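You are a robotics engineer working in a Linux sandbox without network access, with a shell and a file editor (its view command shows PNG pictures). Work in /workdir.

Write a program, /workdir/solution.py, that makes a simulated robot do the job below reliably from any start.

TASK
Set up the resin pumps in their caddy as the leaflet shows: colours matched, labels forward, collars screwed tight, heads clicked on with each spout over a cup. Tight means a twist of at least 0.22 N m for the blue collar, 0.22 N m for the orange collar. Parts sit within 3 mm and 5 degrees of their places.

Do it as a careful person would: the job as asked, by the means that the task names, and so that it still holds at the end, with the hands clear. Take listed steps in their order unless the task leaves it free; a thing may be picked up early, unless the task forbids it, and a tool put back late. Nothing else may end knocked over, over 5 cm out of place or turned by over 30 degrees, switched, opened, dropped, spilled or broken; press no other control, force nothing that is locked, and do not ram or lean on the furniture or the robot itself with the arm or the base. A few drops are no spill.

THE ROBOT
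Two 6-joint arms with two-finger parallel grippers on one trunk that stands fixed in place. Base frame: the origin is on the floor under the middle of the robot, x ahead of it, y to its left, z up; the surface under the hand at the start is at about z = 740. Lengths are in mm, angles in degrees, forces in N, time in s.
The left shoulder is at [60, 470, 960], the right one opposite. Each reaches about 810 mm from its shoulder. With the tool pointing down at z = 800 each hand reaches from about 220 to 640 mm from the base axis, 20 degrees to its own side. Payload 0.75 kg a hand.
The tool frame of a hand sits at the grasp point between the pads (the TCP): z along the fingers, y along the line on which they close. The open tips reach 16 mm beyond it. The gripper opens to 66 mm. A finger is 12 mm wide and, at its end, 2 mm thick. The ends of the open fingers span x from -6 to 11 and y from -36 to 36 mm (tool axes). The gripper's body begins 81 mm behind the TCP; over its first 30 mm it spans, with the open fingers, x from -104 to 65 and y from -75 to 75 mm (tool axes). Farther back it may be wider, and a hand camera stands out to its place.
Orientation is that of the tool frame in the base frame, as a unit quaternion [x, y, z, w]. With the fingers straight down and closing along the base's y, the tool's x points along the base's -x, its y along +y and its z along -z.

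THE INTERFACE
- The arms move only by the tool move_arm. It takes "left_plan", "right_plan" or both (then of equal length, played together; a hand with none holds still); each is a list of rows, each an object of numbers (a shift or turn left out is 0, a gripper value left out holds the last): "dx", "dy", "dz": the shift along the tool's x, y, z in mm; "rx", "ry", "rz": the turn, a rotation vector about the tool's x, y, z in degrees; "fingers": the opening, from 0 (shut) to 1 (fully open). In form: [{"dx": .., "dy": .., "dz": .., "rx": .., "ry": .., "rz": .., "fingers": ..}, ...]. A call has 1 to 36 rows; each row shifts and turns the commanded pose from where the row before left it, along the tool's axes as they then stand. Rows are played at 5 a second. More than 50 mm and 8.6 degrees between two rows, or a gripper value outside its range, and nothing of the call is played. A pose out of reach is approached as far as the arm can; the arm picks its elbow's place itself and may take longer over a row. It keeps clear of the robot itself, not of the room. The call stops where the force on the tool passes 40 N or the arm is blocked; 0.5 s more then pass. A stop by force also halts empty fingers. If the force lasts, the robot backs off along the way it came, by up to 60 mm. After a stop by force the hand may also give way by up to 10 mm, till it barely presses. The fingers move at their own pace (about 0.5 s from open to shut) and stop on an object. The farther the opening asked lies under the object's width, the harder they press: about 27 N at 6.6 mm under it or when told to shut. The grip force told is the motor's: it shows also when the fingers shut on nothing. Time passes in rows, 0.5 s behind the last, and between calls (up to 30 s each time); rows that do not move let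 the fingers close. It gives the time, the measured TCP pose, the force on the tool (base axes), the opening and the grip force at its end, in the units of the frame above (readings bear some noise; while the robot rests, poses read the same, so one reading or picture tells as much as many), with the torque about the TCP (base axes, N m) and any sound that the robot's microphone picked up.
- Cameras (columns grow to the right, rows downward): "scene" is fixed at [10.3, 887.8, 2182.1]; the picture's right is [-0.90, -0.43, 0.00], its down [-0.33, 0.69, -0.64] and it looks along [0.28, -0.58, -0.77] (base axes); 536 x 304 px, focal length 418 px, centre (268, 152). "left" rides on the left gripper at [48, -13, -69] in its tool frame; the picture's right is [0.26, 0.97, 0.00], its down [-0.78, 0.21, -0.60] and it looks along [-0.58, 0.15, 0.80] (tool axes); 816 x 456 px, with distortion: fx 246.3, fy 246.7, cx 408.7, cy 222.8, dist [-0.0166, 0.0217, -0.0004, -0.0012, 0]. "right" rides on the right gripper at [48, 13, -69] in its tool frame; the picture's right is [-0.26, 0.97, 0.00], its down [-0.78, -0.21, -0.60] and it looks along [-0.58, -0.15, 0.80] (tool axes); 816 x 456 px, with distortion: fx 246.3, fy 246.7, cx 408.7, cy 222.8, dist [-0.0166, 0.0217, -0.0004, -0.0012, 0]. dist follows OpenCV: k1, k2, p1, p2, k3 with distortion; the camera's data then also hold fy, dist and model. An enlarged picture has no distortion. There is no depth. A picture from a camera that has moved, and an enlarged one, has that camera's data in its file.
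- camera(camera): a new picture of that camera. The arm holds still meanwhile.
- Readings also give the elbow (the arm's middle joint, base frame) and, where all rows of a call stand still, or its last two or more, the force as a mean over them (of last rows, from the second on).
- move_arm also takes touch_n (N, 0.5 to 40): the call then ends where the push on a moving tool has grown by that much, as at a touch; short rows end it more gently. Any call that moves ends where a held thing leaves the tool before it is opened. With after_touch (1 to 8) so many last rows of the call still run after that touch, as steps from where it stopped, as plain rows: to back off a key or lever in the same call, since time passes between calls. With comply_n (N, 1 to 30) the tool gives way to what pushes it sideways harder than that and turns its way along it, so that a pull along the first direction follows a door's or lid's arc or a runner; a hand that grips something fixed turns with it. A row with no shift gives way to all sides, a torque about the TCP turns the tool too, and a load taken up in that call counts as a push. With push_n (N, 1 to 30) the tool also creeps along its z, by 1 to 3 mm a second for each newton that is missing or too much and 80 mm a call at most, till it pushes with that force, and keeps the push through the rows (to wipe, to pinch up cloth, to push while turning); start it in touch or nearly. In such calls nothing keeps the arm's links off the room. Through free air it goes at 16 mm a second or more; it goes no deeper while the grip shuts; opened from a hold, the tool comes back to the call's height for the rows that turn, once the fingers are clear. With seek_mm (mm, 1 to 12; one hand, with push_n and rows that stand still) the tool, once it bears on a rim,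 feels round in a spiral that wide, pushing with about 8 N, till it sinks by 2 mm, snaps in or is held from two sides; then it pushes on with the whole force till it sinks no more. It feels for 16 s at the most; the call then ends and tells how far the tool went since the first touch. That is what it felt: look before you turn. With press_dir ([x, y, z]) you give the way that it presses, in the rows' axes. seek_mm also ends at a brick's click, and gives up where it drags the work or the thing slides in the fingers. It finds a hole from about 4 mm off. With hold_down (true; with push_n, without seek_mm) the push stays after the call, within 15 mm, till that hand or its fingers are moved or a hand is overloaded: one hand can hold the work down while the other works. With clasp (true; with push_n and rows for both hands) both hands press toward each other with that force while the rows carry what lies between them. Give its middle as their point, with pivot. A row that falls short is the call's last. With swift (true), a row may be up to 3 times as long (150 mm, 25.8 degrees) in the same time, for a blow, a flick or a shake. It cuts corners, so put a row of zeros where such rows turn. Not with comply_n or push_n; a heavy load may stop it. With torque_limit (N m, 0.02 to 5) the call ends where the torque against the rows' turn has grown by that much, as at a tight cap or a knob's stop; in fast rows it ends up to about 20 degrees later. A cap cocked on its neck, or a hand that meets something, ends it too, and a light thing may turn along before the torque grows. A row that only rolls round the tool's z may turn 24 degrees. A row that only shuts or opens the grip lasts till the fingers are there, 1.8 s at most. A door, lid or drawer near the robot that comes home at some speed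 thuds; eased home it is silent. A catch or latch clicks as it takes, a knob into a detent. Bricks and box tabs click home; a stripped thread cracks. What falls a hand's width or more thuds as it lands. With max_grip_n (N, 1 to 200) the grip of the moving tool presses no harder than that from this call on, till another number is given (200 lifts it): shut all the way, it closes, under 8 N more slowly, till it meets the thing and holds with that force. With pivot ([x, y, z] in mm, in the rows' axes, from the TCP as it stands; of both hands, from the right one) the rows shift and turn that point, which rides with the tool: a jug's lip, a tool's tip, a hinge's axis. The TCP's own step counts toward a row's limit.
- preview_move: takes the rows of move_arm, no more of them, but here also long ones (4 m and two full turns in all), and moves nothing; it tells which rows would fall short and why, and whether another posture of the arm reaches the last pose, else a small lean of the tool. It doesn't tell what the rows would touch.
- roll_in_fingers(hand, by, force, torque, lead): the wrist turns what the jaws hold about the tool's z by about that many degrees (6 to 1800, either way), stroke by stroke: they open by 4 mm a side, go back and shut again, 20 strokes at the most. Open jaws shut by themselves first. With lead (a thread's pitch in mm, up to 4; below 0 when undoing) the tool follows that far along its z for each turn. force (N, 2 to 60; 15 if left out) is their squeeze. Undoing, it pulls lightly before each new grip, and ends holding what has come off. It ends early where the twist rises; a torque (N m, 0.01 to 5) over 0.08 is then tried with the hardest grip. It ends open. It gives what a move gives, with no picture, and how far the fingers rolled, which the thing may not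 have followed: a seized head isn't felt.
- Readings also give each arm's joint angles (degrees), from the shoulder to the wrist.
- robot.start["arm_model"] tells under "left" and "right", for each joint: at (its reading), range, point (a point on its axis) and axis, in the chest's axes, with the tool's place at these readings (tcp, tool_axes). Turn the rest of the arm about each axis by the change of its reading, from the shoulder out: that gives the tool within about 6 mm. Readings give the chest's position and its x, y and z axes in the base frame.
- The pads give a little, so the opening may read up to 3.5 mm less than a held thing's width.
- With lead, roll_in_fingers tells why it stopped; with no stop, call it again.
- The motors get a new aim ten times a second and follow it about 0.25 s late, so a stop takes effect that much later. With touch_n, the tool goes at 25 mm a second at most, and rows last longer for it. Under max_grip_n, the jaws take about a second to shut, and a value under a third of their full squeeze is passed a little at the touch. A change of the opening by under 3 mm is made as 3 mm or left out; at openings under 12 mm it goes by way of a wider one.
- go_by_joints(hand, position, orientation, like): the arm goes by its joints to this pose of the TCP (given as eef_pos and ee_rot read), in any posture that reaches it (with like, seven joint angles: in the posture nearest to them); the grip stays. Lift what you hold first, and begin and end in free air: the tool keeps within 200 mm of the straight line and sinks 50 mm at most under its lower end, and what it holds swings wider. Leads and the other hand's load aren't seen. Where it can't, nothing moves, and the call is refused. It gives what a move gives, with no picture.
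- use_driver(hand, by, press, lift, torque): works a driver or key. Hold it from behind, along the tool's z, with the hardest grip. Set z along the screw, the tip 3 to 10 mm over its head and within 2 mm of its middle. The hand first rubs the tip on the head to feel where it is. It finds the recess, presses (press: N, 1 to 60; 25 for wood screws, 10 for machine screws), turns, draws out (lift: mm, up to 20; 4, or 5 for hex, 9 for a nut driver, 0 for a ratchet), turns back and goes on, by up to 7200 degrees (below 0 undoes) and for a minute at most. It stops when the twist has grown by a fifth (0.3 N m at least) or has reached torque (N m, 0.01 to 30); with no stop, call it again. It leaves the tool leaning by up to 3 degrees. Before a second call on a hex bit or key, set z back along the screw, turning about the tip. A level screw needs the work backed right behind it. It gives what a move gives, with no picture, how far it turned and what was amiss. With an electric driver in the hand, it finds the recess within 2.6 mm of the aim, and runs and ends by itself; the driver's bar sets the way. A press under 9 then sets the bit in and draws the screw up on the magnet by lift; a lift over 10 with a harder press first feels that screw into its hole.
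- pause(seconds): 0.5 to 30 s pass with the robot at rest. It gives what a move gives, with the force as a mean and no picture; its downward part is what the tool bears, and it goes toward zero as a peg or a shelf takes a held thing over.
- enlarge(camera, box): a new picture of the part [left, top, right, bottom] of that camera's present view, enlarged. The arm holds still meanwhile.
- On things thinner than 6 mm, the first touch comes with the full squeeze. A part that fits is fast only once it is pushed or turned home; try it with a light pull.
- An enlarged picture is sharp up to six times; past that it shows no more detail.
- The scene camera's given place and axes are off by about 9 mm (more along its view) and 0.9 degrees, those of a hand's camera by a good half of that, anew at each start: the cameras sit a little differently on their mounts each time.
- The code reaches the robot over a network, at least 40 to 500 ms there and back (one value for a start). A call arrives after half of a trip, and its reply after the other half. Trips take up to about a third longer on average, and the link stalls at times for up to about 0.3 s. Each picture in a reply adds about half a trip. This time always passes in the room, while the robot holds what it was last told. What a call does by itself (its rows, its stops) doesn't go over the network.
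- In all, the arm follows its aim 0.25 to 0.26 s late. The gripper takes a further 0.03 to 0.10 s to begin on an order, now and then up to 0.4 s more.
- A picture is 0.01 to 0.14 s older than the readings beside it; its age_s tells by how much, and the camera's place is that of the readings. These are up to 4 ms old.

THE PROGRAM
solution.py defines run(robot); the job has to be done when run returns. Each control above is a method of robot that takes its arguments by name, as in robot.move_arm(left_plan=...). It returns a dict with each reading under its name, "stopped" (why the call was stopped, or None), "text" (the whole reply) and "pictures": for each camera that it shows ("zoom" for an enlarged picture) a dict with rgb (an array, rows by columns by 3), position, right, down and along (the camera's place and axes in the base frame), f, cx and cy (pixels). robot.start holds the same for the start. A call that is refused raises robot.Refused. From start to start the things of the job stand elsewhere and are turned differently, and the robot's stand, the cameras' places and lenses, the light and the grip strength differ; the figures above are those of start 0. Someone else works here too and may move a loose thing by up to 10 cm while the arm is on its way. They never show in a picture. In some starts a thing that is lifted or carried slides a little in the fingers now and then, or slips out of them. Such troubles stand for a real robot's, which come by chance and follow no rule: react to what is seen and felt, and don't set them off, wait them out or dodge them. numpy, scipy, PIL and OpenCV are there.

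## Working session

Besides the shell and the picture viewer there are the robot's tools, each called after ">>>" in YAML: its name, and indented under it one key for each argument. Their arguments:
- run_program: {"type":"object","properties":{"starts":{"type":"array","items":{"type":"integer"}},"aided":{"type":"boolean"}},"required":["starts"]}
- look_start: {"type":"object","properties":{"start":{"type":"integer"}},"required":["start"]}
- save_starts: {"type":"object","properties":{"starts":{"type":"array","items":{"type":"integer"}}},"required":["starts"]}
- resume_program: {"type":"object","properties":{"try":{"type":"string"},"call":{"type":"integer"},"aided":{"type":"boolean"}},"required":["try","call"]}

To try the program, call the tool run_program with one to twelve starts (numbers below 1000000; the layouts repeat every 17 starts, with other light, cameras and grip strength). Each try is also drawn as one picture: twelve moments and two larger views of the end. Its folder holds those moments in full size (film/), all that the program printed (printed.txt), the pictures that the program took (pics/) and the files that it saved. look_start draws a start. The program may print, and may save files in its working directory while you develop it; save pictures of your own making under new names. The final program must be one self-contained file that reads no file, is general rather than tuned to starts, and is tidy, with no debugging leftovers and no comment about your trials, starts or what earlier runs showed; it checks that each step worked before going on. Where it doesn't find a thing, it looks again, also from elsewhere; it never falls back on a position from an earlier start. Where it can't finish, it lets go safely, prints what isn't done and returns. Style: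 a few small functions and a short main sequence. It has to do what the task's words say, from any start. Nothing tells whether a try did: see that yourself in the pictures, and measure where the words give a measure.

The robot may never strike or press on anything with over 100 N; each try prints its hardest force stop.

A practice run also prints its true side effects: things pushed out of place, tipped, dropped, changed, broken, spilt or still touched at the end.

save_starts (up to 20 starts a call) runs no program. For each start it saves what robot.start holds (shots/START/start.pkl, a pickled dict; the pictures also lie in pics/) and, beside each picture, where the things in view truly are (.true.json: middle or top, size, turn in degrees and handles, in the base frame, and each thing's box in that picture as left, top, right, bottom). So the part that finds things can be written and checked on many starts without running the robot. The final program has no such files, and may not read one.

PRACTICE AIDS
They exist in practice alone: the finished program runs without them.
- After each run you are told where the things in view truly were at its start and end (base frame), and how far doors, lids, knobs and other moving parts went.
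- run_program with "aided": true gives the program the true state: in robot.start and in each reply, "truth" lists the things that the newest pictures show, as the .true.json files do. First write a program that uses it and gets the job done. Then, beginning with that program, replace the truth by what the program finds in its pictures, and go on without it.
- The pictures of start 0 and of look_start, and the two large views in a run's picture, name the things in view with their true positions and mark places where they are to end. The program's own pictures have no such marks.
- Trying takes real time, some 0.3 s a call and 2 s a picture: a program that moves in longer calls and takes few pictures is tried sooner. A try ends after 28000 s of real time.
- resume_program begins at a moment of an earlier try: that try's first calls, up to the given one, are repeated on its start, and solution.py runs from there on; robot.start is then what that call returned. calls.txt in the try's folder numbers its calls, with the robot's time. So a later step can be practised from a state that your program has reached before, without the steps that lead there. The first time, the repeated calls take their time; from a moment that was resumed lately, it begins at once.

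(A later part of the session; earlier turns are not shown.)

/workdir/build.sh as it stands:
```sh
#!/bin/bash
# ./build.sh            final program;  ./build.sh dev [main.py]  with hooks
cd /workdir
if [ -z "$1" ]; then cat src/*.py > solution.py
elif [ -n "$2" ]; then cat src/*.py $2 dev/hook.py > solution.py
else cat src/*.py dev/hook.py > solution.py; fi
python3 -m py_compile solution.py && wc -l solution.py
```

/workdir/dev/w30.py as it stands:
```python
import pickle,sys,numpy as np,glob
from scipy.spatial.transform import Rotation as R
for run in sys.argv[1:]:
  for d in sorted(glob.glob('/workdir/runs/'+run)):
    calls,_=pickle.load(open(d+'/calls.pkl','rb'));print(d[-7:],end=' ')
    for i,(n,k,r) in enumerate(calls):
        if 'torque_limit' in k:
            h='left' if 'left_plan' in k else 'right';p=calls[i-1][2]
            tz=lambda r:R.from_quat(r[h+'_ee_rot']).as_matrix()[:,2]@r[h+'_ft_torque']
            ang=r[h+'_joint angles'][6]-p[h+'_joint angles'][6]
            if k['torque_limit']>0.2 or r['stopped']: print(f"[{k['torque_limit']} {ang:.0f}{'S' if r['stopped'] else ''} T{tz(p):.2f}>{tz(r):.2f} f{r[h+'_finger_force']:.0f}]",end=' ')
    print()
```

View /workdir/v/a.png

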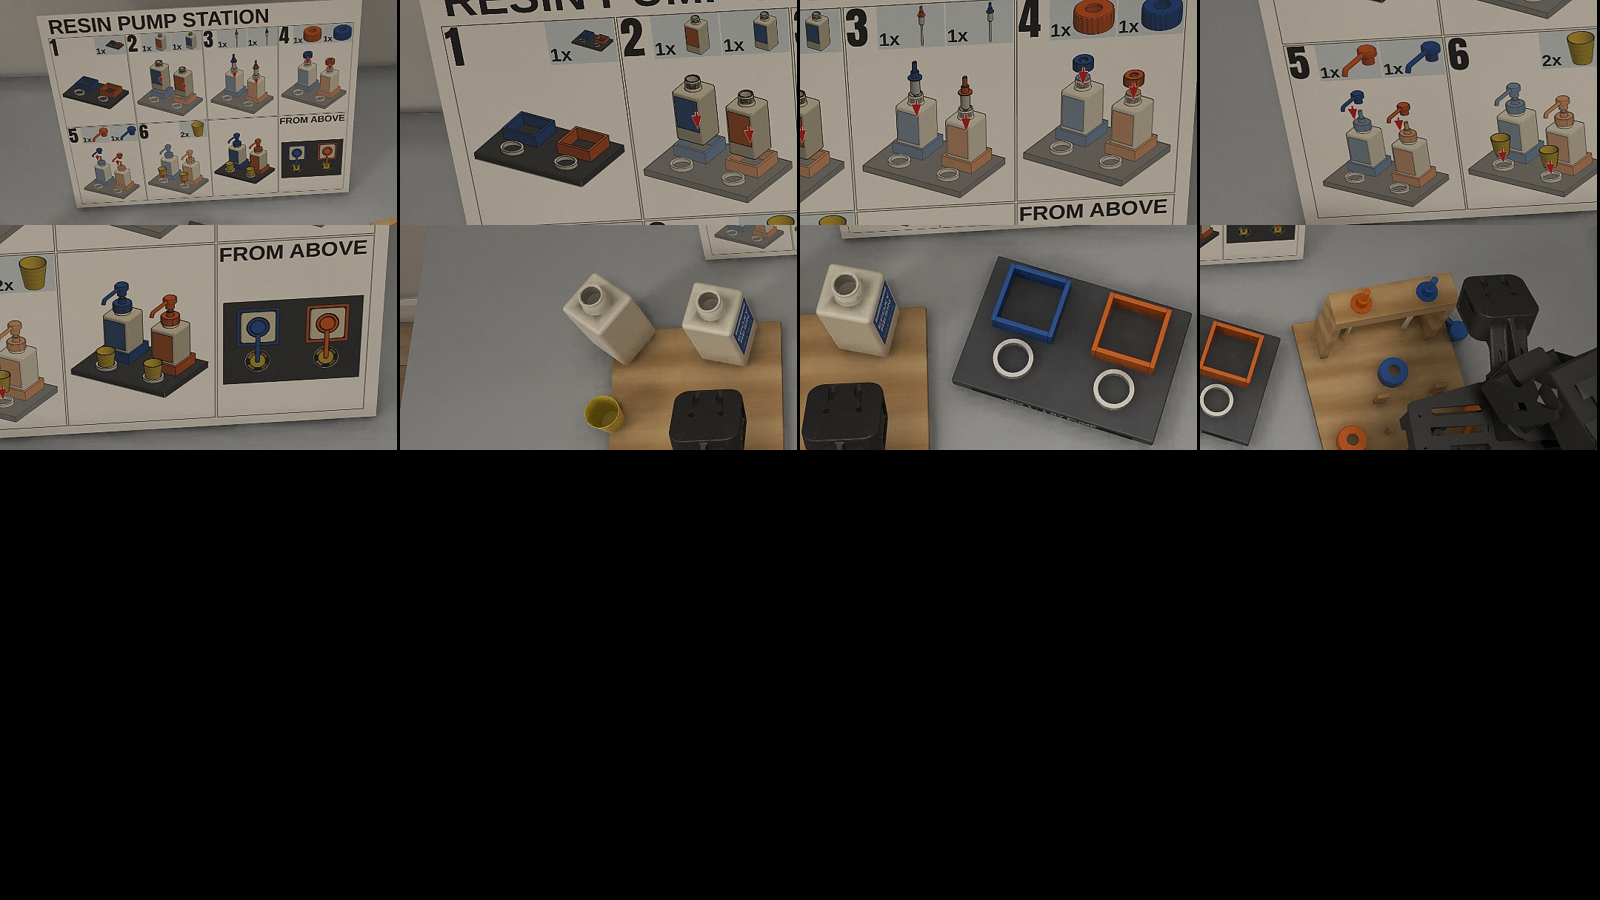

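```bash
cd /workdir; ./build.sh dev
```

```text
2565 solution.py
```

>>> run_program:
  starts: [89,90,91,92,93,94,95,96,97,98,99,62]
  aided: true

```text
start 89: the program ran to its end; ended at 1317 s after 768 calls; force stops 0; side effects: none; picture: runs/045_start89/film.png
truly, at the start (base frame, mm): pump caddy middle [536.0, -50.0, 760.0], turned -10.0 degrees; square resin bottle middle [586.0, 122.0, 812.0], turned 122.0 degrees; blue pump middle [621.0, -330.0, 830.0], turned -85.0 degrees; dosing cup middle [423.0, 140.0, 769.0], turned 19.0 degrees; square hardener bottle middle [529.0, 219.0, 812.0], turned -13.0 degrees; orange pump middle [614.0, -250.0, 830.0], turned -85.0 degrees; dosing cup middle [435.0, 273.0, 769.0], turned -27.0 degrees; blue collar middle [562.0, -188.0, 755.0], turned -146.0 degrees; blue pump head middle [491.0, -297.0, 758.0], turned 94.0 degrees; orange collar middle [420.0, -234.0, 755.0], turned -176.0 degrees; orange pump head middle [519.0, -359.0, 771.0], turned 95.0 degrees; pump board middle [542.0, -296.0, 806.0], turned -85.0 degrees; bottle board middle [512.0, 212.0, 744.0], turned -102.0 degrees
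truly, at the end (base frame, mm): pump caddy middle [340.0, -69.0, 760.0], turned -178.0 degrees; square resin bottle middle [396.0, -95.0, 820.0], turned -179.0 degrees; dosing cup middle [395.0, -34.0, 777.0], turned -32.0 degrees; square hardener bottle middle [286.0, -98.0, 820.0], turned -179.0 degrees; orange pump middle [286.0, -98.0, 842.0], turned -88.0 degrees; dosing cup middle [285.0, -37.0, 777.0], turned -59.0 degrees; blue collar middle [396.0, -95.0, 880.0], turned -161.0 degrees; blue pump head middle [396.0, -69.0, 921.0], turned -179.0 degrees; orange collar middle [286.0, -98.0, 880.0], turned -16.0 degrees; orange pump head middle [286.0, -72.0, 921.0], turned -180.0 degrees; pump board middle [542.0, -297.0, 806.0], turned -85.0 degrees; bottle board middle [512.0, 212.0, 744.0], turned -102.0 degrees
All done.

start 90: the program ran to its end; ended at 1814 s after 884 calls; force stops 0; side effects: none; picture: runs/045_start90/film.png
truly, at the start (base frame, mm): pump caddy middle [518.0, -95.0, 760.0], turned -90.0 degrees; square resin bottle middle [664.0, 181.0, 768.0], turned -8.0 degrees; blue pump middle [570.0, -397.0, 830.0], turned -88.0 degrees; dosing cup middle [460.0, 141.0, 769.0], turned 104.0 degrees; square hardener bottle middle [470.0, 251.0, 812.0], turned -117.0 degrees; orange pump middle [568.0, -317.0, 830.0], turned -88.0 degrees; dosing cup middle [563.0, 91.0, 769.0], turned 45.0 degrees; blue collar middle [520.0, -268.0, 757.0], turned -35.0 degrees; blue pump head middle [378.0, -377.0, 752.0], turned 174.0 degrees; orange collar middle [609.0, -450.0, 754.0], turned 21.0 degrees; orange pump head middle [441.0, -513.0, 752.0], turned -67.0 degrees; bottle board middle [467.0, 161.0, 744.0],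 turned -71.0 degrees; pump board middle [494.0, -359.0, 806.0], turned -88.0 degrees
truly, at the end (base frame, mm): pump caddy middle [342.0, -76.0, 760.0], turned 177.0 degrees; square resin bottle middle [395.0, -107.0, 820.0], turned 177.0 degrees; blue pump middle [395.0, -108.0, 842.0], turned -67.0 degrees; dosing cup middle [401.0, -45.0, 777.0], turned 18.0 degrees; square hardener bottle middle [285.0, -101.0, 820.0], turned 177.0 degrees; orange pump middle [286.0, -101.0, 842.0], turned -49.0 degrees; dosing cup middle [288.0, -39.0, 777.0], turned 17.0 degrees; blue collar middle [395.0, -107.0, 880.0], turned -50.0 degrees; blue pump head middle [397.0, -81.0, 921.0], turned 177.0 degrees; orange collar middle [285.0, -101.0, 880.0], turned -177.0 degrees; orange pump head middle [287.0, -74.0, 921.0], turned 176.0 degrees; pump board middle [494.0, -359.0, 806.0], turned -88.0 degrees
the orange bottle has slipped out of the fingers
All done.

start 91: the program ran to its end; ended at 1583 s after 735 calls; force stops 0; side effects: none; picture: runs/045_start91/film.png
truly, at the start (base frame, mm): pump caddy middle [576.0, -98.0, 760.0], turned 84.0 degrees; square resin bottle middle [550.0, 118.0, 812.0], turned -60.0 degrees; blue pump middle [595.0, -391.0, 830.0], turned -93.0 degrees; dosing cup middle [451.0, 126.0, 769.0], turned 10.0 degrees; square hardener bottle middle [617.0, 224.0, 812.0], turned -111.0 degrees; orange pump middle [599.0, -311.0, 830.0], turned -93.0 degrees; dosing cup middle [448.0, 220.0, 769.0], turned -8.0 degrees; blue collar middle [535.0, -282.0, 757.0], turned -93.0 degrees; blue pump head middle [501.0, -366.0, 758.0], turned 99.0 degrees; orange collar middle [400.0, -409.0, 754.0], turned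 -21.0 degrees; orange pump head middle [506.0, -443.0, 755.0], turned -63.0 degrees; pump board middle [522.0, -347.0, 806.0], turned -93.0 degrees; bottle board middle [517.0, 140.0, 744.0], turned -92.0 degrees
truly, at the end (base frame, mm): pump caddy middle [330.0, -80.0, 760.0], turned 178.0 degrees; square resin bottle middle [384.0, -109.0, 820.0], turned 177.0 degrees; dosing cup middle [385.0, -50.0, 777.0], turned -46.0 degrees; square hardener bottle middle [274.0, -106.0, 820.0], turned 178.0 degrees; dosing cup middle [274.0, -46.0, 777.0], turned -108.0 degrees; blue collar middle [384.0, -109.0, 880.0], turned -118.0 degrees; blue pump head middle [385.0, -84.0, 921.0], turned 177.0 degrees; orange collar middle [274.0, -106.0, 880.0], turned -46.0 degrees; orange pump head middle [275.0, -80.0, 921.0], turned 178.0 degrees; pump board middle [522.0, -348.0, 806.0], turned -93.0 degrees
All done.

start 92: the program ran to its end; ended at 1457 s after 785 calls; force stops 0; side effects: none; picture: runs/045_start92/film.png
truly, at the start (base frame, mm): pump caddy middle [518.0, -95.0, 760.0], turned -90.0 degrees; square resin bottle middle [618.0, 80.0, 812.0], turned 1.0 degrees; blue pump middle [593.0, -394.0, 830.0], turned -86.0 degrees; dosing cup middle [474.0, 147.0, 769.0], turned -172.0 degrees; square hardener bottle middle [571.0, 216.0, 812.0], turned -114.0 degrees; orange pump middle [588.0, -314.0, 830.0], turned -86.0 degrees; dosing cup middle [456.0, 255.0, 769.0], turned -179.0 degrees; blue collar middle [625.0, -252.0, 753.0], turned -168.0 degrees; blue pump head middle [537.0, -407.0, 758.0], turned 180.0 degrees; orange collar middle [401.0, -379.0, 755.0], turned 128.0 degrees; orange pump head middle [454.0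, -493.0, 753.0], turned -16.0 degrees; bottle board middle [538.0, 168.0, 744.0], turned -91.0 degrees; pump board middle [516.0, -359.0, 806.0], turned -86.0 degrees
truly, at the end (base frame, mm): pump caddy middle [341.0, -87.0, 760.0], turned -179.0 degrees; square resin bottle middle [397.0, -113.0, 820.0], turned -179.0 degrees; dosing cup middle [396.0, -52.0, 777.0], turned 113.0 degrees; square hardener bottle middle [287.0, -116.0, 820.0], turned -179.0 degrees; orange pump middle [287.0, -115.0, 842.0], turned -77.0 degrees; dosing cup middle [285.0, -56.0, 777.0], turned 155.0 degrees; blue collar middle [397.0, -113.0, 880.0], turned -152.0 degrees; blue pump head middle [397.0, -87.0, 921.0], turned -179.0 degrees; orange collar middle [287.0, -116.0, 880.0], turned 71.0 degrees; orange pump head middle [286.0, -89.0, 921.0], turned -179.0 degrees; pump board middle [515.0, -357.0, 806.0], turned -87.0 degrees
All done.

start 93: the program ran to its end; ended at 1499 s after 868 calls; force stops 0; side effects: none; picture: runs/045_start93/film.png
truly, at the start (base frame, mm): pump caddy middle [518.0, -95.0, 760.0], turned -90.0 degrees; square resin bottle middle [599.0, 62.0, 812.0], turned 75.0 degrees; blue pump middle [587.0, -401.0, 830.0], turned -91.0 degrees; dosing cup middle [472.0, 66.0, 769.0], turned -104.0 degrees; square hardener bottle middle [531.0, 345.0, 768.0], turned -89.0 degrees; orange pump middle [589.0, -321.0, 830.0], turned -91.0 degrees; dosing cup middle [371.0, 257.0, 756.0], turned -96.0 degrees; blue collar middle [406.0, -361.0, 757.0], turned -135.0 degrees; blue pump head middle [514.0, -355.0, 768.0], turned -118.0 degrees; orange collar middle [465.0, -261.0, 757.0], turned 126.0 degrees; orange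 pump head middle [427.0, -524.0, 752.0], turned 102.0 degrees; bottle board middle [518.0, 150.0, 744.0], turned -90.0 degrees; pump board middle [513.0, -360.0, 806.0], turned -91.0 degrees
truly, at the end (base frame, mm): pump caddy middle [323.0, -73.0, 760.0], turned -174.0 degrees; square resin bottle middle [382.0, -94.0, 820.0], turned -173.0 degrees; blue pump middle [381.0, -95.0, 842.0], turned -54.0 degrees; dosing cup middle [375.0, -32.0, 777.0], turned -173.0 degrees; square hardener bottle middle [272.0, -107.0, 820.0], turned -175.0 degrees; orange pump middle [271.0, -106.0, 842.0], turned -70.0 degrees; dosing cup middle [265.0, -46.0, 777.0], turned 29.0 degrees; blue collar middle [382.0, -94.0, 880.0], turned 161.0 degrees; blue pump head middle [378.0, -68.0, 921.0], turned -174.0 degrees; orange collar middle [272.0, -107.0, 880.0], turned -2.0 degrees; orange pump head middle [268.0, -80.0, 921.0], turned -174.0 degrees; pump board middle [513.0, -360.0, 806.0], turned -91.0 degrees
All done.

start 94: the program ran to its end; ended at 1322 s after 763 calls; force stops 0; side effects: none; picture: runs/045_start94/film.png
truly, at the start (base frame, mm): pump caddy middle [584.0, -39.0, 760.0], turned 20.0 degrees; square resin bottle middle [550.0, 172.0, 812.0], turned 172.0 degrees; blue pump middle [632.0, -344.0, 830.0], turned -97.0 degrees; dosing cup middle [442.0, 242.0, 756.0], turned 117.0 degrees; square hardener bottle middle [651.0, 312.0, 809.0], turned -133.0 degrees; orange pump middle [641.0, -265.0, 830.0], turned -97.0 degrees; dosing cup middle [523.0, 307.0, 769.0], turned -54.0 degrees; blue collar middle [466.0, -394.0, 754.0], turned -111.0 degrees; blue pump head middle [535.0, -278.0, 771.0], turned 83.0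 degrees; orange collar middle [462.0, -236.0, 757.0], turned 99.0 degrees; orange pump head middle [500.0, -330.0, 758.0], turned -127.0 degrees; pump board middle [562.0, -296.0, 806.0], turned -97.0 degrees
truly, at the end (base frame, mm): pump caddy middle [340.0, -73.0, 760.0], turned -179.0 degrees; square resin bottle middle [395.0, -101.0, 820.0], turned -180.0 degrees; blue pump middle [396.0, -101.0, 842.0], turned -87.0 degrees; dosing cup middle [394.0, -39.0, 777.0], turned -113.0 degrees; square hardener bottle middle [286.0, -101.0, 820.0], turned -179.0 degrees; orange pump middle [286.0, -102.0, 842.0], turned -84.0 degrees; dosing cup middle [285.0, -41.0, 777.0], turned -108.0 degrees; blue collar middle [395.0, -101.0, 880.0], turned -105.0 degrees; blue pump head middle [396.0, -74.0, 921.0], turned -180.0 degrees; orange collar middle [286.0, -101.0, 880.0], turned 7.0 degrees; orange pump head middle [285.0, -76.0, 921.0], turned -179.0 degrees; pump board middle [562.0, -311.0, 806.0], turned -92.0 degrees
All done.

start 95: the program ran to its end; ended at 1335 s after 750 calls; force stops 0; side effects: none; picture: runs/045_start95/film.png
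truly, at the start (base frame, mm): pump caddy middle [547.0, -99.0, 760.0], turned -93.0 degrees; square resin bottle middle [470.0, 165.0, 812.0], turned -145.0 degrees; blue pump middle [589.0, -403.0, 830.0], turned -86.0 degrees; dosing cup middle [405.0, 74.0, 769.0], turned 103.0 degrees; square hardener bottle middle [552.0, 252.0, 812.0], turned 139.0 degrees; orange pump middle [584.0, -323.0, 830.0], turned -86.0 degrees; dosing cup middle [438.0, 281.0, 756.0], turned -168.0 degrees; blue collar middle [619.0, -269.0, 754.0], turned -168.0 degrees; blue pump head middle [412.0, -385.0, 758.0], turned 19.0 degrees; orange collar middle [399.0, -290.0, 757.0], turned 70.0 degrees; orange pump head middle [558.0, -497.0, 753.0], turned 20.0 degrees; bottle board middle [501.0, 157.0, 744.0], turned -80.0 degrees; pump board middle [512.0, -368.0, 806.0], turned -86.0 degrees
truly, at the end (base frame, mm): pump caddy middle [331.0, -75.0, 760.0], turned 179.0 degrees; square resin bottle middle [386.0, -103.0, 820.0], turned 179.0 degrees; dosing cup middle [387.0, -43.0, 777.0], turned 87.0 degrees; square hardener bottle middle [275.0, -101.0, 820.0], turned 178.0 degrees; dosing cup middle [276.0, -39.0, 777.0], turned 39.0 degrees; blue collar middle [386.0, -103.0, 880.0], turned 166.0 degrees; blue pump head middle [386.0, -78.0, 921.0], turned 179.0 degrees; orange collar middle [275.0, -101.0, 880.0], turned 51.0 degrees; orange pump head middle [277.0, -75.0, 921.0], turned 177.0 degrees; pump board middle [511.0, -370.0, 806.0], turned -86.0 degrees
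All done.

start 96: the program ran to its end; ended at 1637 s after 810 calls; force stops 0; side effects: none; picture: runs/045_start96/film.png
truly, at the start (base frame, mm): pump caddy middle [570.0, -106.0, 760.0], turned -90.0 degrees; square resin bottle middle [579.0, 102.0, 812.0], turned -85.0 degrees; blue pump middle [595.0, -378.0, 830.0], turned -85.0 degrees; dosing cup middle [474.0, 111.0, 769.0], turned -56.0 degrees; square hardener bottle middle [495.0, 236.0, 812.0], turned 156.0 degrees; orange pump middle [588.0, -298.0, 830.0], turned -85.0 degrees; dosing cup middle [415.0, 212.0, 769.0], turned -12.0 degrees; blue collar middle [402.0, -257.0, 754.0], turned -13.0 degrees; blue pump head middle [369.0, -458.0, 752.0], turned -138.0 degrees; orange collar middle [602.0, -443.0, 755.0], turned 12.0 degrees; orange pump head middle [515.0, -400.0, 769.0], turned -64.0 degrees; bottle board middle [507.0, 137.0, 744.0], turned -94.0 degrees; pump board middle [517.0, -344.0, 806.0], turned -85.0 degrees
truly, at the end (base frame, mm): pump caddy middle [325.0, -70.0, 760.0], turned 180.0 degrees; square resin bottle middle [380.0, -99.0, 820.0], turned 180.0 degrees; dosing cup middle [380.0, -37.0, 777.0], turned -137.0 degrees; square hardener bottle middle [270.0, -98.0, 820.0], turned 179.0 degrees; dosing cup middle [270.0, -37.0, 777.0], turned -49.0 degrees; blue collar middle [380.0, -99.0, 880.0], turned -44.0 degrees; blue pump head middle [381.0, -73.0, 921.0], turned 180.0 degrees; orange collar middle [270.0, -98.0, 880.0], turned 79.0 degrees; orange pump head middle [269.0, -72.0, 921.0], turned -179.0 degrees; pump board middle [514.0, -352.0, 806.0], turned -86.0 degrees
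All done.

start 97: the program ran to its end; ended at 1303 s after 743 calls; force stops 0; side effects: none; picture: runs/045_start97/film.png
truly, at the start (base frame, mm): pump caddy middle [535.0, -36.0, 760.0], turned -26.0 degrees; square resin bottle middle [582.0, 136.0, 812.0], turned -72.0 degrees; blue pump middle [616.0, -315.0, 830.0], turned -90.0 degrees; dosing cup middle [378.0, 155.0, 756.0], turned 98.0 degrees; square hardener bottle middle [642.0, 384.0, 768.0], turned -25.0 degrees; orange pump middle [616.0, -235.0, 830.0], turned -90.0 degrees; dosing cup middle [500.0, 252.0, 769.0], turned 73.0 degrees; blue collar middle [551.0, -210.0, 757.0], turned -90.0 degrees; blue pump head middle [513.0, -260.0, 771.0], turned 90.0 degrees; orange collar middle [460.0, -204.0, 757.0], turned -122.0 degrees; orange pump head middle [525.0, -361.0, 753.0], turned 148.0 degrees; pump board middle [541.0, -275.0, 806.0], turned -90.0 degrees; bottle board middle [518.0, 200.0, 744.0], turned -90.0 degrees
truly, at the end (base frame, mm): pump caddy middle [316.0, -78.0, 760.0], turned -180.0 degrees; square resin bottle middle [372.0, -106.0, 820.0], turned -180.0 degrees; blue pump middle [371.0, -106.0, 842.0], turned -23.0 degrees; dosing cup middle [371.0, -45.0, 777.0], turned 165.0 degrees; square hardener bottle middle [261.0, -106.0, 820.0], turned 180.0 degrees; orange pump middle [262.0, -106.0, 842.0], turned -91.0 degrees; dosing cup middle [262.0, -46.0, 777.0], turned 17.0 degrees; blue collar middle [372.0, -106.0, 880.0], turned -119.0 degrees; blue pump head middle [371.0, -80.0, 921.0], turned 180.0 degrees; orange collar middle [261.0, -106.0, 880.0], turned -46.0 degrees; orange pump head middle [262.0, -80.0, 921.0], turned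 179.0 degrees; pump board middle [538.0, -288.0, 806.0], turned -87.0 degrees; bottle board middle [518.0, 200.0, 744.0], turned -90.0 degrees
All done.

start 98: the program ran to its end; ended at 1497 s after 796 calls; force stops 0; side effects: none; picture: runs/045_start98/film.png
truly, at the start (base frame, mm): pump caddy middle [541.0, -92.0, 760.0], turned -98.0 degrees; square resin bottle middle [488.0, 94.0, 812.0], turned 40.0 degrees; blue pump middle [595.0, -388.0, 830.0], turned -89.0 degrees; dosing cup middle [541.0, 197.0, 769.0], turned -46.0 degrees; square hardener bottle middle [626.0, 258.0, 812.0], turned 126.0 degrees; orange pump middle [593.0, -308.0, 830.0], turned -89.0 degrees; dosing cup middle [390.0, 258.0, 756.0], turned -87.0 degrees; blue collar middle [399.0, -403.0, 754.0], turned 63.0 degrees; blue pump head middle [477.0, -346.0, 758.0], turned 170.0 degrees; orange collar middle [454.0, -263.0, 757.0], turned 99.0 degrees; orange pump head middle [561.0, -456.0, 755.0], turned 54.0 degrees; bottle board middle [539.0, 168.0, 744.0], turned -85.0 degrees; pump board middle [519.0, -350.0, 806.0], turned -89.0 degrees
truly, at the end (base frame, mm): pump caddy middle [331.0, -84.0, 760.0], turned -179.0 degrees; square resin bottle middle [387.0, -111.0, 820.0], turned 180.0 degrees; dosing cup middle [387.0, -51.0, 777.0], turned -65.0 degrees; square hardener bottle middle [277.0, -113.0, 820.0], turned -180.0 degrees; dosing cup middle [276.0, -52.0, 777.0], turned 47.0 degrees; blue collar middle [387.0, -111.0, 880.0], turned 6.0 degrees; blue pump head middle [387.0, -86.0, 921.0], turned -180.0 degrees; orange collar middle [277.0, -113.0, 880.0], turned 135.0 degrees; orange pump head middle [277.0, -87.0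, 921.0], turned -179.0 degrees; pump board middle [519.0, -351.0, 806.0], turned -89.0 degrees
the blue cup is not where it was
All done.

start 99: the program ran to its end; ended at 1889 s after 875 calls; force stops 0; side effects: none; picture: runs/045_start99/film.png
truly, at the start (base frame, mm): pump caddy middle [564.0, -98.0, 760.0], turned -110.0 degrees; square resin bottle middle [593.0, 119.0, 812.0], turned -13.0 degrees; blue pump middle [605.0, -387.0, 830.0], turned -81.0 degrees; dosing cup middle [407.0, 82.0, 769.0], turned -62.0 degrees; square hardener bottle middle [604.0, 245.0, 812.0], turned 53.0 degrees; orange pump middle [593.0, -308.0, 830.0], turned -81.0 degrees; dosing cup middle [499.0, 251.0, 769.0], turned 75.0 degrees; blue collar middle [544.0, -366.0, 757.0], turned 169.0 degrees; blue pump head middle [619.0, -442.0, 753.0], turned 125.0 degrees; orange collar middle [456.0, -304.0, 757.0], turned -81.0 degrees; orange pump head middle [463.0, -448.0, 758.0], turned -112.0 degrees; bottle board middle [505.0, 155.0, 744.0], turned -88.0 degrees; pump board middle [525.0, -359.0, 806.0], turned -81.0 degrees
truly, at the end (base frame, mm): pump caddy middle [326.0, -80.0, 760.0], turned 178.0 degrees; square resin bottle middle [380.0, -110.0, 820.0], turned 177.0 degrees; dosing cup middle [383.0, -49.0, 777.0], turned -87.0 degrees; square hardener bottle middle [271.0, -105.0, 820.0], turned 177.0 degrees; dosing cup middle [275.0, -44.0, 777.0], turned 28.0 degrees; blue collar middle [380.0, -110.0, 880.0], turned 151.0 degrees; blue pump head middle [381.0, -84.0, 921.0], turned 179.0 degrees; orange collar middle [271.0, -105.0, 880.0], turned -100.0 degrees; orange pump head middle [272.0, -79.0, 921.0], turned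 176.0 degrees; pump board middle [525.0, -360.0, 806.0], turned -81.0 degrees
All done.

start 62: the program ran to its end; ended at 1545 s after 857 calls; force stops 0; side effects: none; picture: runs/045_start62/film.png
truly, at the start (base frame, mm): pump caddy middle [570.0, -106.0, 760.0], turned -90.0 degrees; square resin bottle middle [579.0, 102.0, 812.0], turned -85.0 degrees; blue pump middle [595.0, -378.0, 830.0], turned -85.0 degrees; dosing cup middle [474.0, 111.0, 769.0], turned -56.0 degrees; square hardener bottle middle [495.0, 236.0, 812.0], turned 156.0 degrees; orange pump middle [588.0, -298.0, 830.0], turned -85.0 degrees; dosing cup middle [415.0, 212.0, 769.0], turned -12.0 degrees; blue collar middle [402.0, -257.0, 754.0], turned -13.0 degrees; blue pump head middle [369.0, -458.0, 752.0], turned -138.0 degrees; orange collar middle [602.0, -443.0, 755.0], turned 12.0 degrees; orange pump head middle [515.0, -400.0, 769.0], turned -64.0 degrees; bottle board middle [507.0, 137.0, 744.0], turned -94.0 degrees; pump board middle [517.0, -344.0, 806.0], turned -85.0 degrees
truly, at the end (base frame, mm): pump caddy middle [309.0, -62.0, 760.0], turned -179.0 degrees; square resin bottle middle [365.0, -89.0, 820.0], turned -179.0 degrees; blue pump middle [364.0, -88.0, 842.0], turned -46.0 degrees; dosing cup middle [365.0, -27.0, 777.0], turned -133.0 degrees; square hardener bottle middle [254.0, -92.0, 820.0], turned -179.0 degrees; dosing cup middle [254.0, -32.0, 777.0], turned -52.0 degrees; blue collar middle [365.0, -89.0, 880.0], turned 55.0 degrees; blue pump head middle [365.0, -62.0, 921.0], turned 180.0 degrees; orange collar middle [254.0, -92.0, 880.0], turned 81.0 degrees; orange pump head middle [254.0, -66.0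, 921.0], turned 179.0 degrees; pump board middle [514.0, -351.0, 806.0], turned -86.0 degrees
the left arm was stopped: stopped in row 5 (left hand): the held thing left the tool; the commanded pose is now the measured one
All done.
```

```bash
cd /workdir; dev/brief 045 2>&1 | cut -c1-420; python3 dev/w30.py '045_*' 2>&1 | tail -40
```

```text
045_start62 [88] STOP  arm was blocked; the commanded pose is now the measured one; [146] LEFT; [146] !! set_down the left arm was stopped: stopped in row 5 (left hand): the held thing left the tool; the commanded pose is now the measured one; [146] LEFT; [146] !! install the left arm was stopped: stopped in row 5 (left hand): the held thing left the tool; the commanded pose is now the measured one; [146] LEFT; [223]
045_start89 [77] STOP  arm was blocked; the commanded pose is now the measured one; calls 767 drags 2
045_start90 [109] STOP  arm was blocked; the commanded pose is now the measured one; [227] LEFT; [227] !! pick_up the orange bottle has slipped out of the fingers; [518] replan orange collar  8; [518] replan orange collar  0; calls 883 drags 2
045_start91 [83] STOP  arm was blocked; the commanded pose is now the measured one; calls 735 drags 2
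045_start92 [221] replan blue bottle  8; [358] replan blue collar  8; [358] replan blue collar  0; [358] replan blue collar  -4; [358] >> draw_out blue collar; [370] again blue collar  -4; [379] replan blue collar  8; calls 785 drags 1
045_start93 [147] replan orange bottle  8; [230] replan bottle  8; [266] replan bottle  8; [298] replan blue bottle  8; calls 867 drags 1
045_start94 calls 762 drags 2
045_start95 [80] STOP  arm was blocked; the commanded pose is now the measured one; [313] replan blue collar  8; [313] replan blue collar  0; [313] replan blue collar  -4; [313] >> draw_out blue collar; [327] again blue collar  -4; [336] replan blue collar  8; calls 750 drags 2
045_start96 [97] STOP  arm was blocked; the commanded pose is now the measured one; calls 809 drags 2
045_start97 [532] again blue head  8; calls 743 drags 1
045_start98 [152] replan bottle  8; [186] replan blue bottle  8; [682] !! pick_up the blue cup is not where it was; calls 796 drags 1
045_start99 [86] LEFT; [168] replan blue bottle  8; [262] replan bottle  8; [291] replan orange bottle  8; calls 875 drags 2
start62 [0.15 17S T0.13>0.23 f33] [0.3 3S T0.03>0.04 f34] [0.15 17S T-0.06>0.13 f33] [0.3 15S T-0.06>0.07 f30] 
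start89 [0.15 23S T-0.04>0.11 f24] [0.3 2S T0.07>0.00 f24] [0.15 37S T0.05>0.19 f24] [0.3 10S T-0.00>-0.00 f22] 
start90 [0.15 17S T-0.08>0.29 f32] [0.3 6S T-0.07>-0.00 f33] [0.15 262S T-0.03>0.13 f30] [0.3 2S T0.10>0.10 f33] 
start91 [0.15 20S T-0.10>0.18 f23] [0.3 10S T-0.01>0.10 f22] [0.15 17S T-0.03>0.28 f23] [0.3 14S T0.10>-0.04 f21] 
start92 [0.15 21S T0.09>0.12 f33] [0.3 2S T-0.02>-0.01 f32] [0.15 199S T0.04>0.13 f32] [0.3 2S T0.05>0.06 f33] 
start93 [0.15 16S T-0.03>0.08 f25] [0.3 13S T0.13>-0.05 f25] [0.15 19S T-0.00>0.12 f25] [0.3 4S T-0.04>0.05 f25] 
start94 [0.15 26S T-0.04>0.14 f21] [0.3 3S T0.03>0.00 f23] [0.15 30S T0.02>0.19 f23] [0.3 20S T0.01>0.03 f23] 
start95 [0.15 29S T0.03>0.09 f33] [0.3 2S T0.01>0.03 f33] [0.15 18S T-0.06>0.11 f33] [0.3 3S T0.12>0.03 f33] 
start96 [0.15 14S T0.02>0.16 f26] [0.3 9S T0.09>-0.03 f26] [0.15 17S T0.02>0.15 f26] [0.3 14S T-0.06>0.05 f25] 
start97 [0.15 19S T0.10>0.08 f23] [0.3 16S T-0.02>-0.04 f24] [0.15 180S T0.01>0.28 f23] [0.3 11S T0.14>0.03 f24] 
start98 [0.15 19S T0.09>0.21 f33] [0.3 3S T0.07>0.01 f33] [0.15 21S T-0.02>0.24 f33] [0.3 3S T0.06>0.05 f33] 
start99 [0.15 23S T-0.10>0.45 f34] [0.3 3S T0.02>-0.03 f33] [0.15 19S T-0.05>0.26 f33] [0.3 4S T0.02>0.09 f32] 
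```

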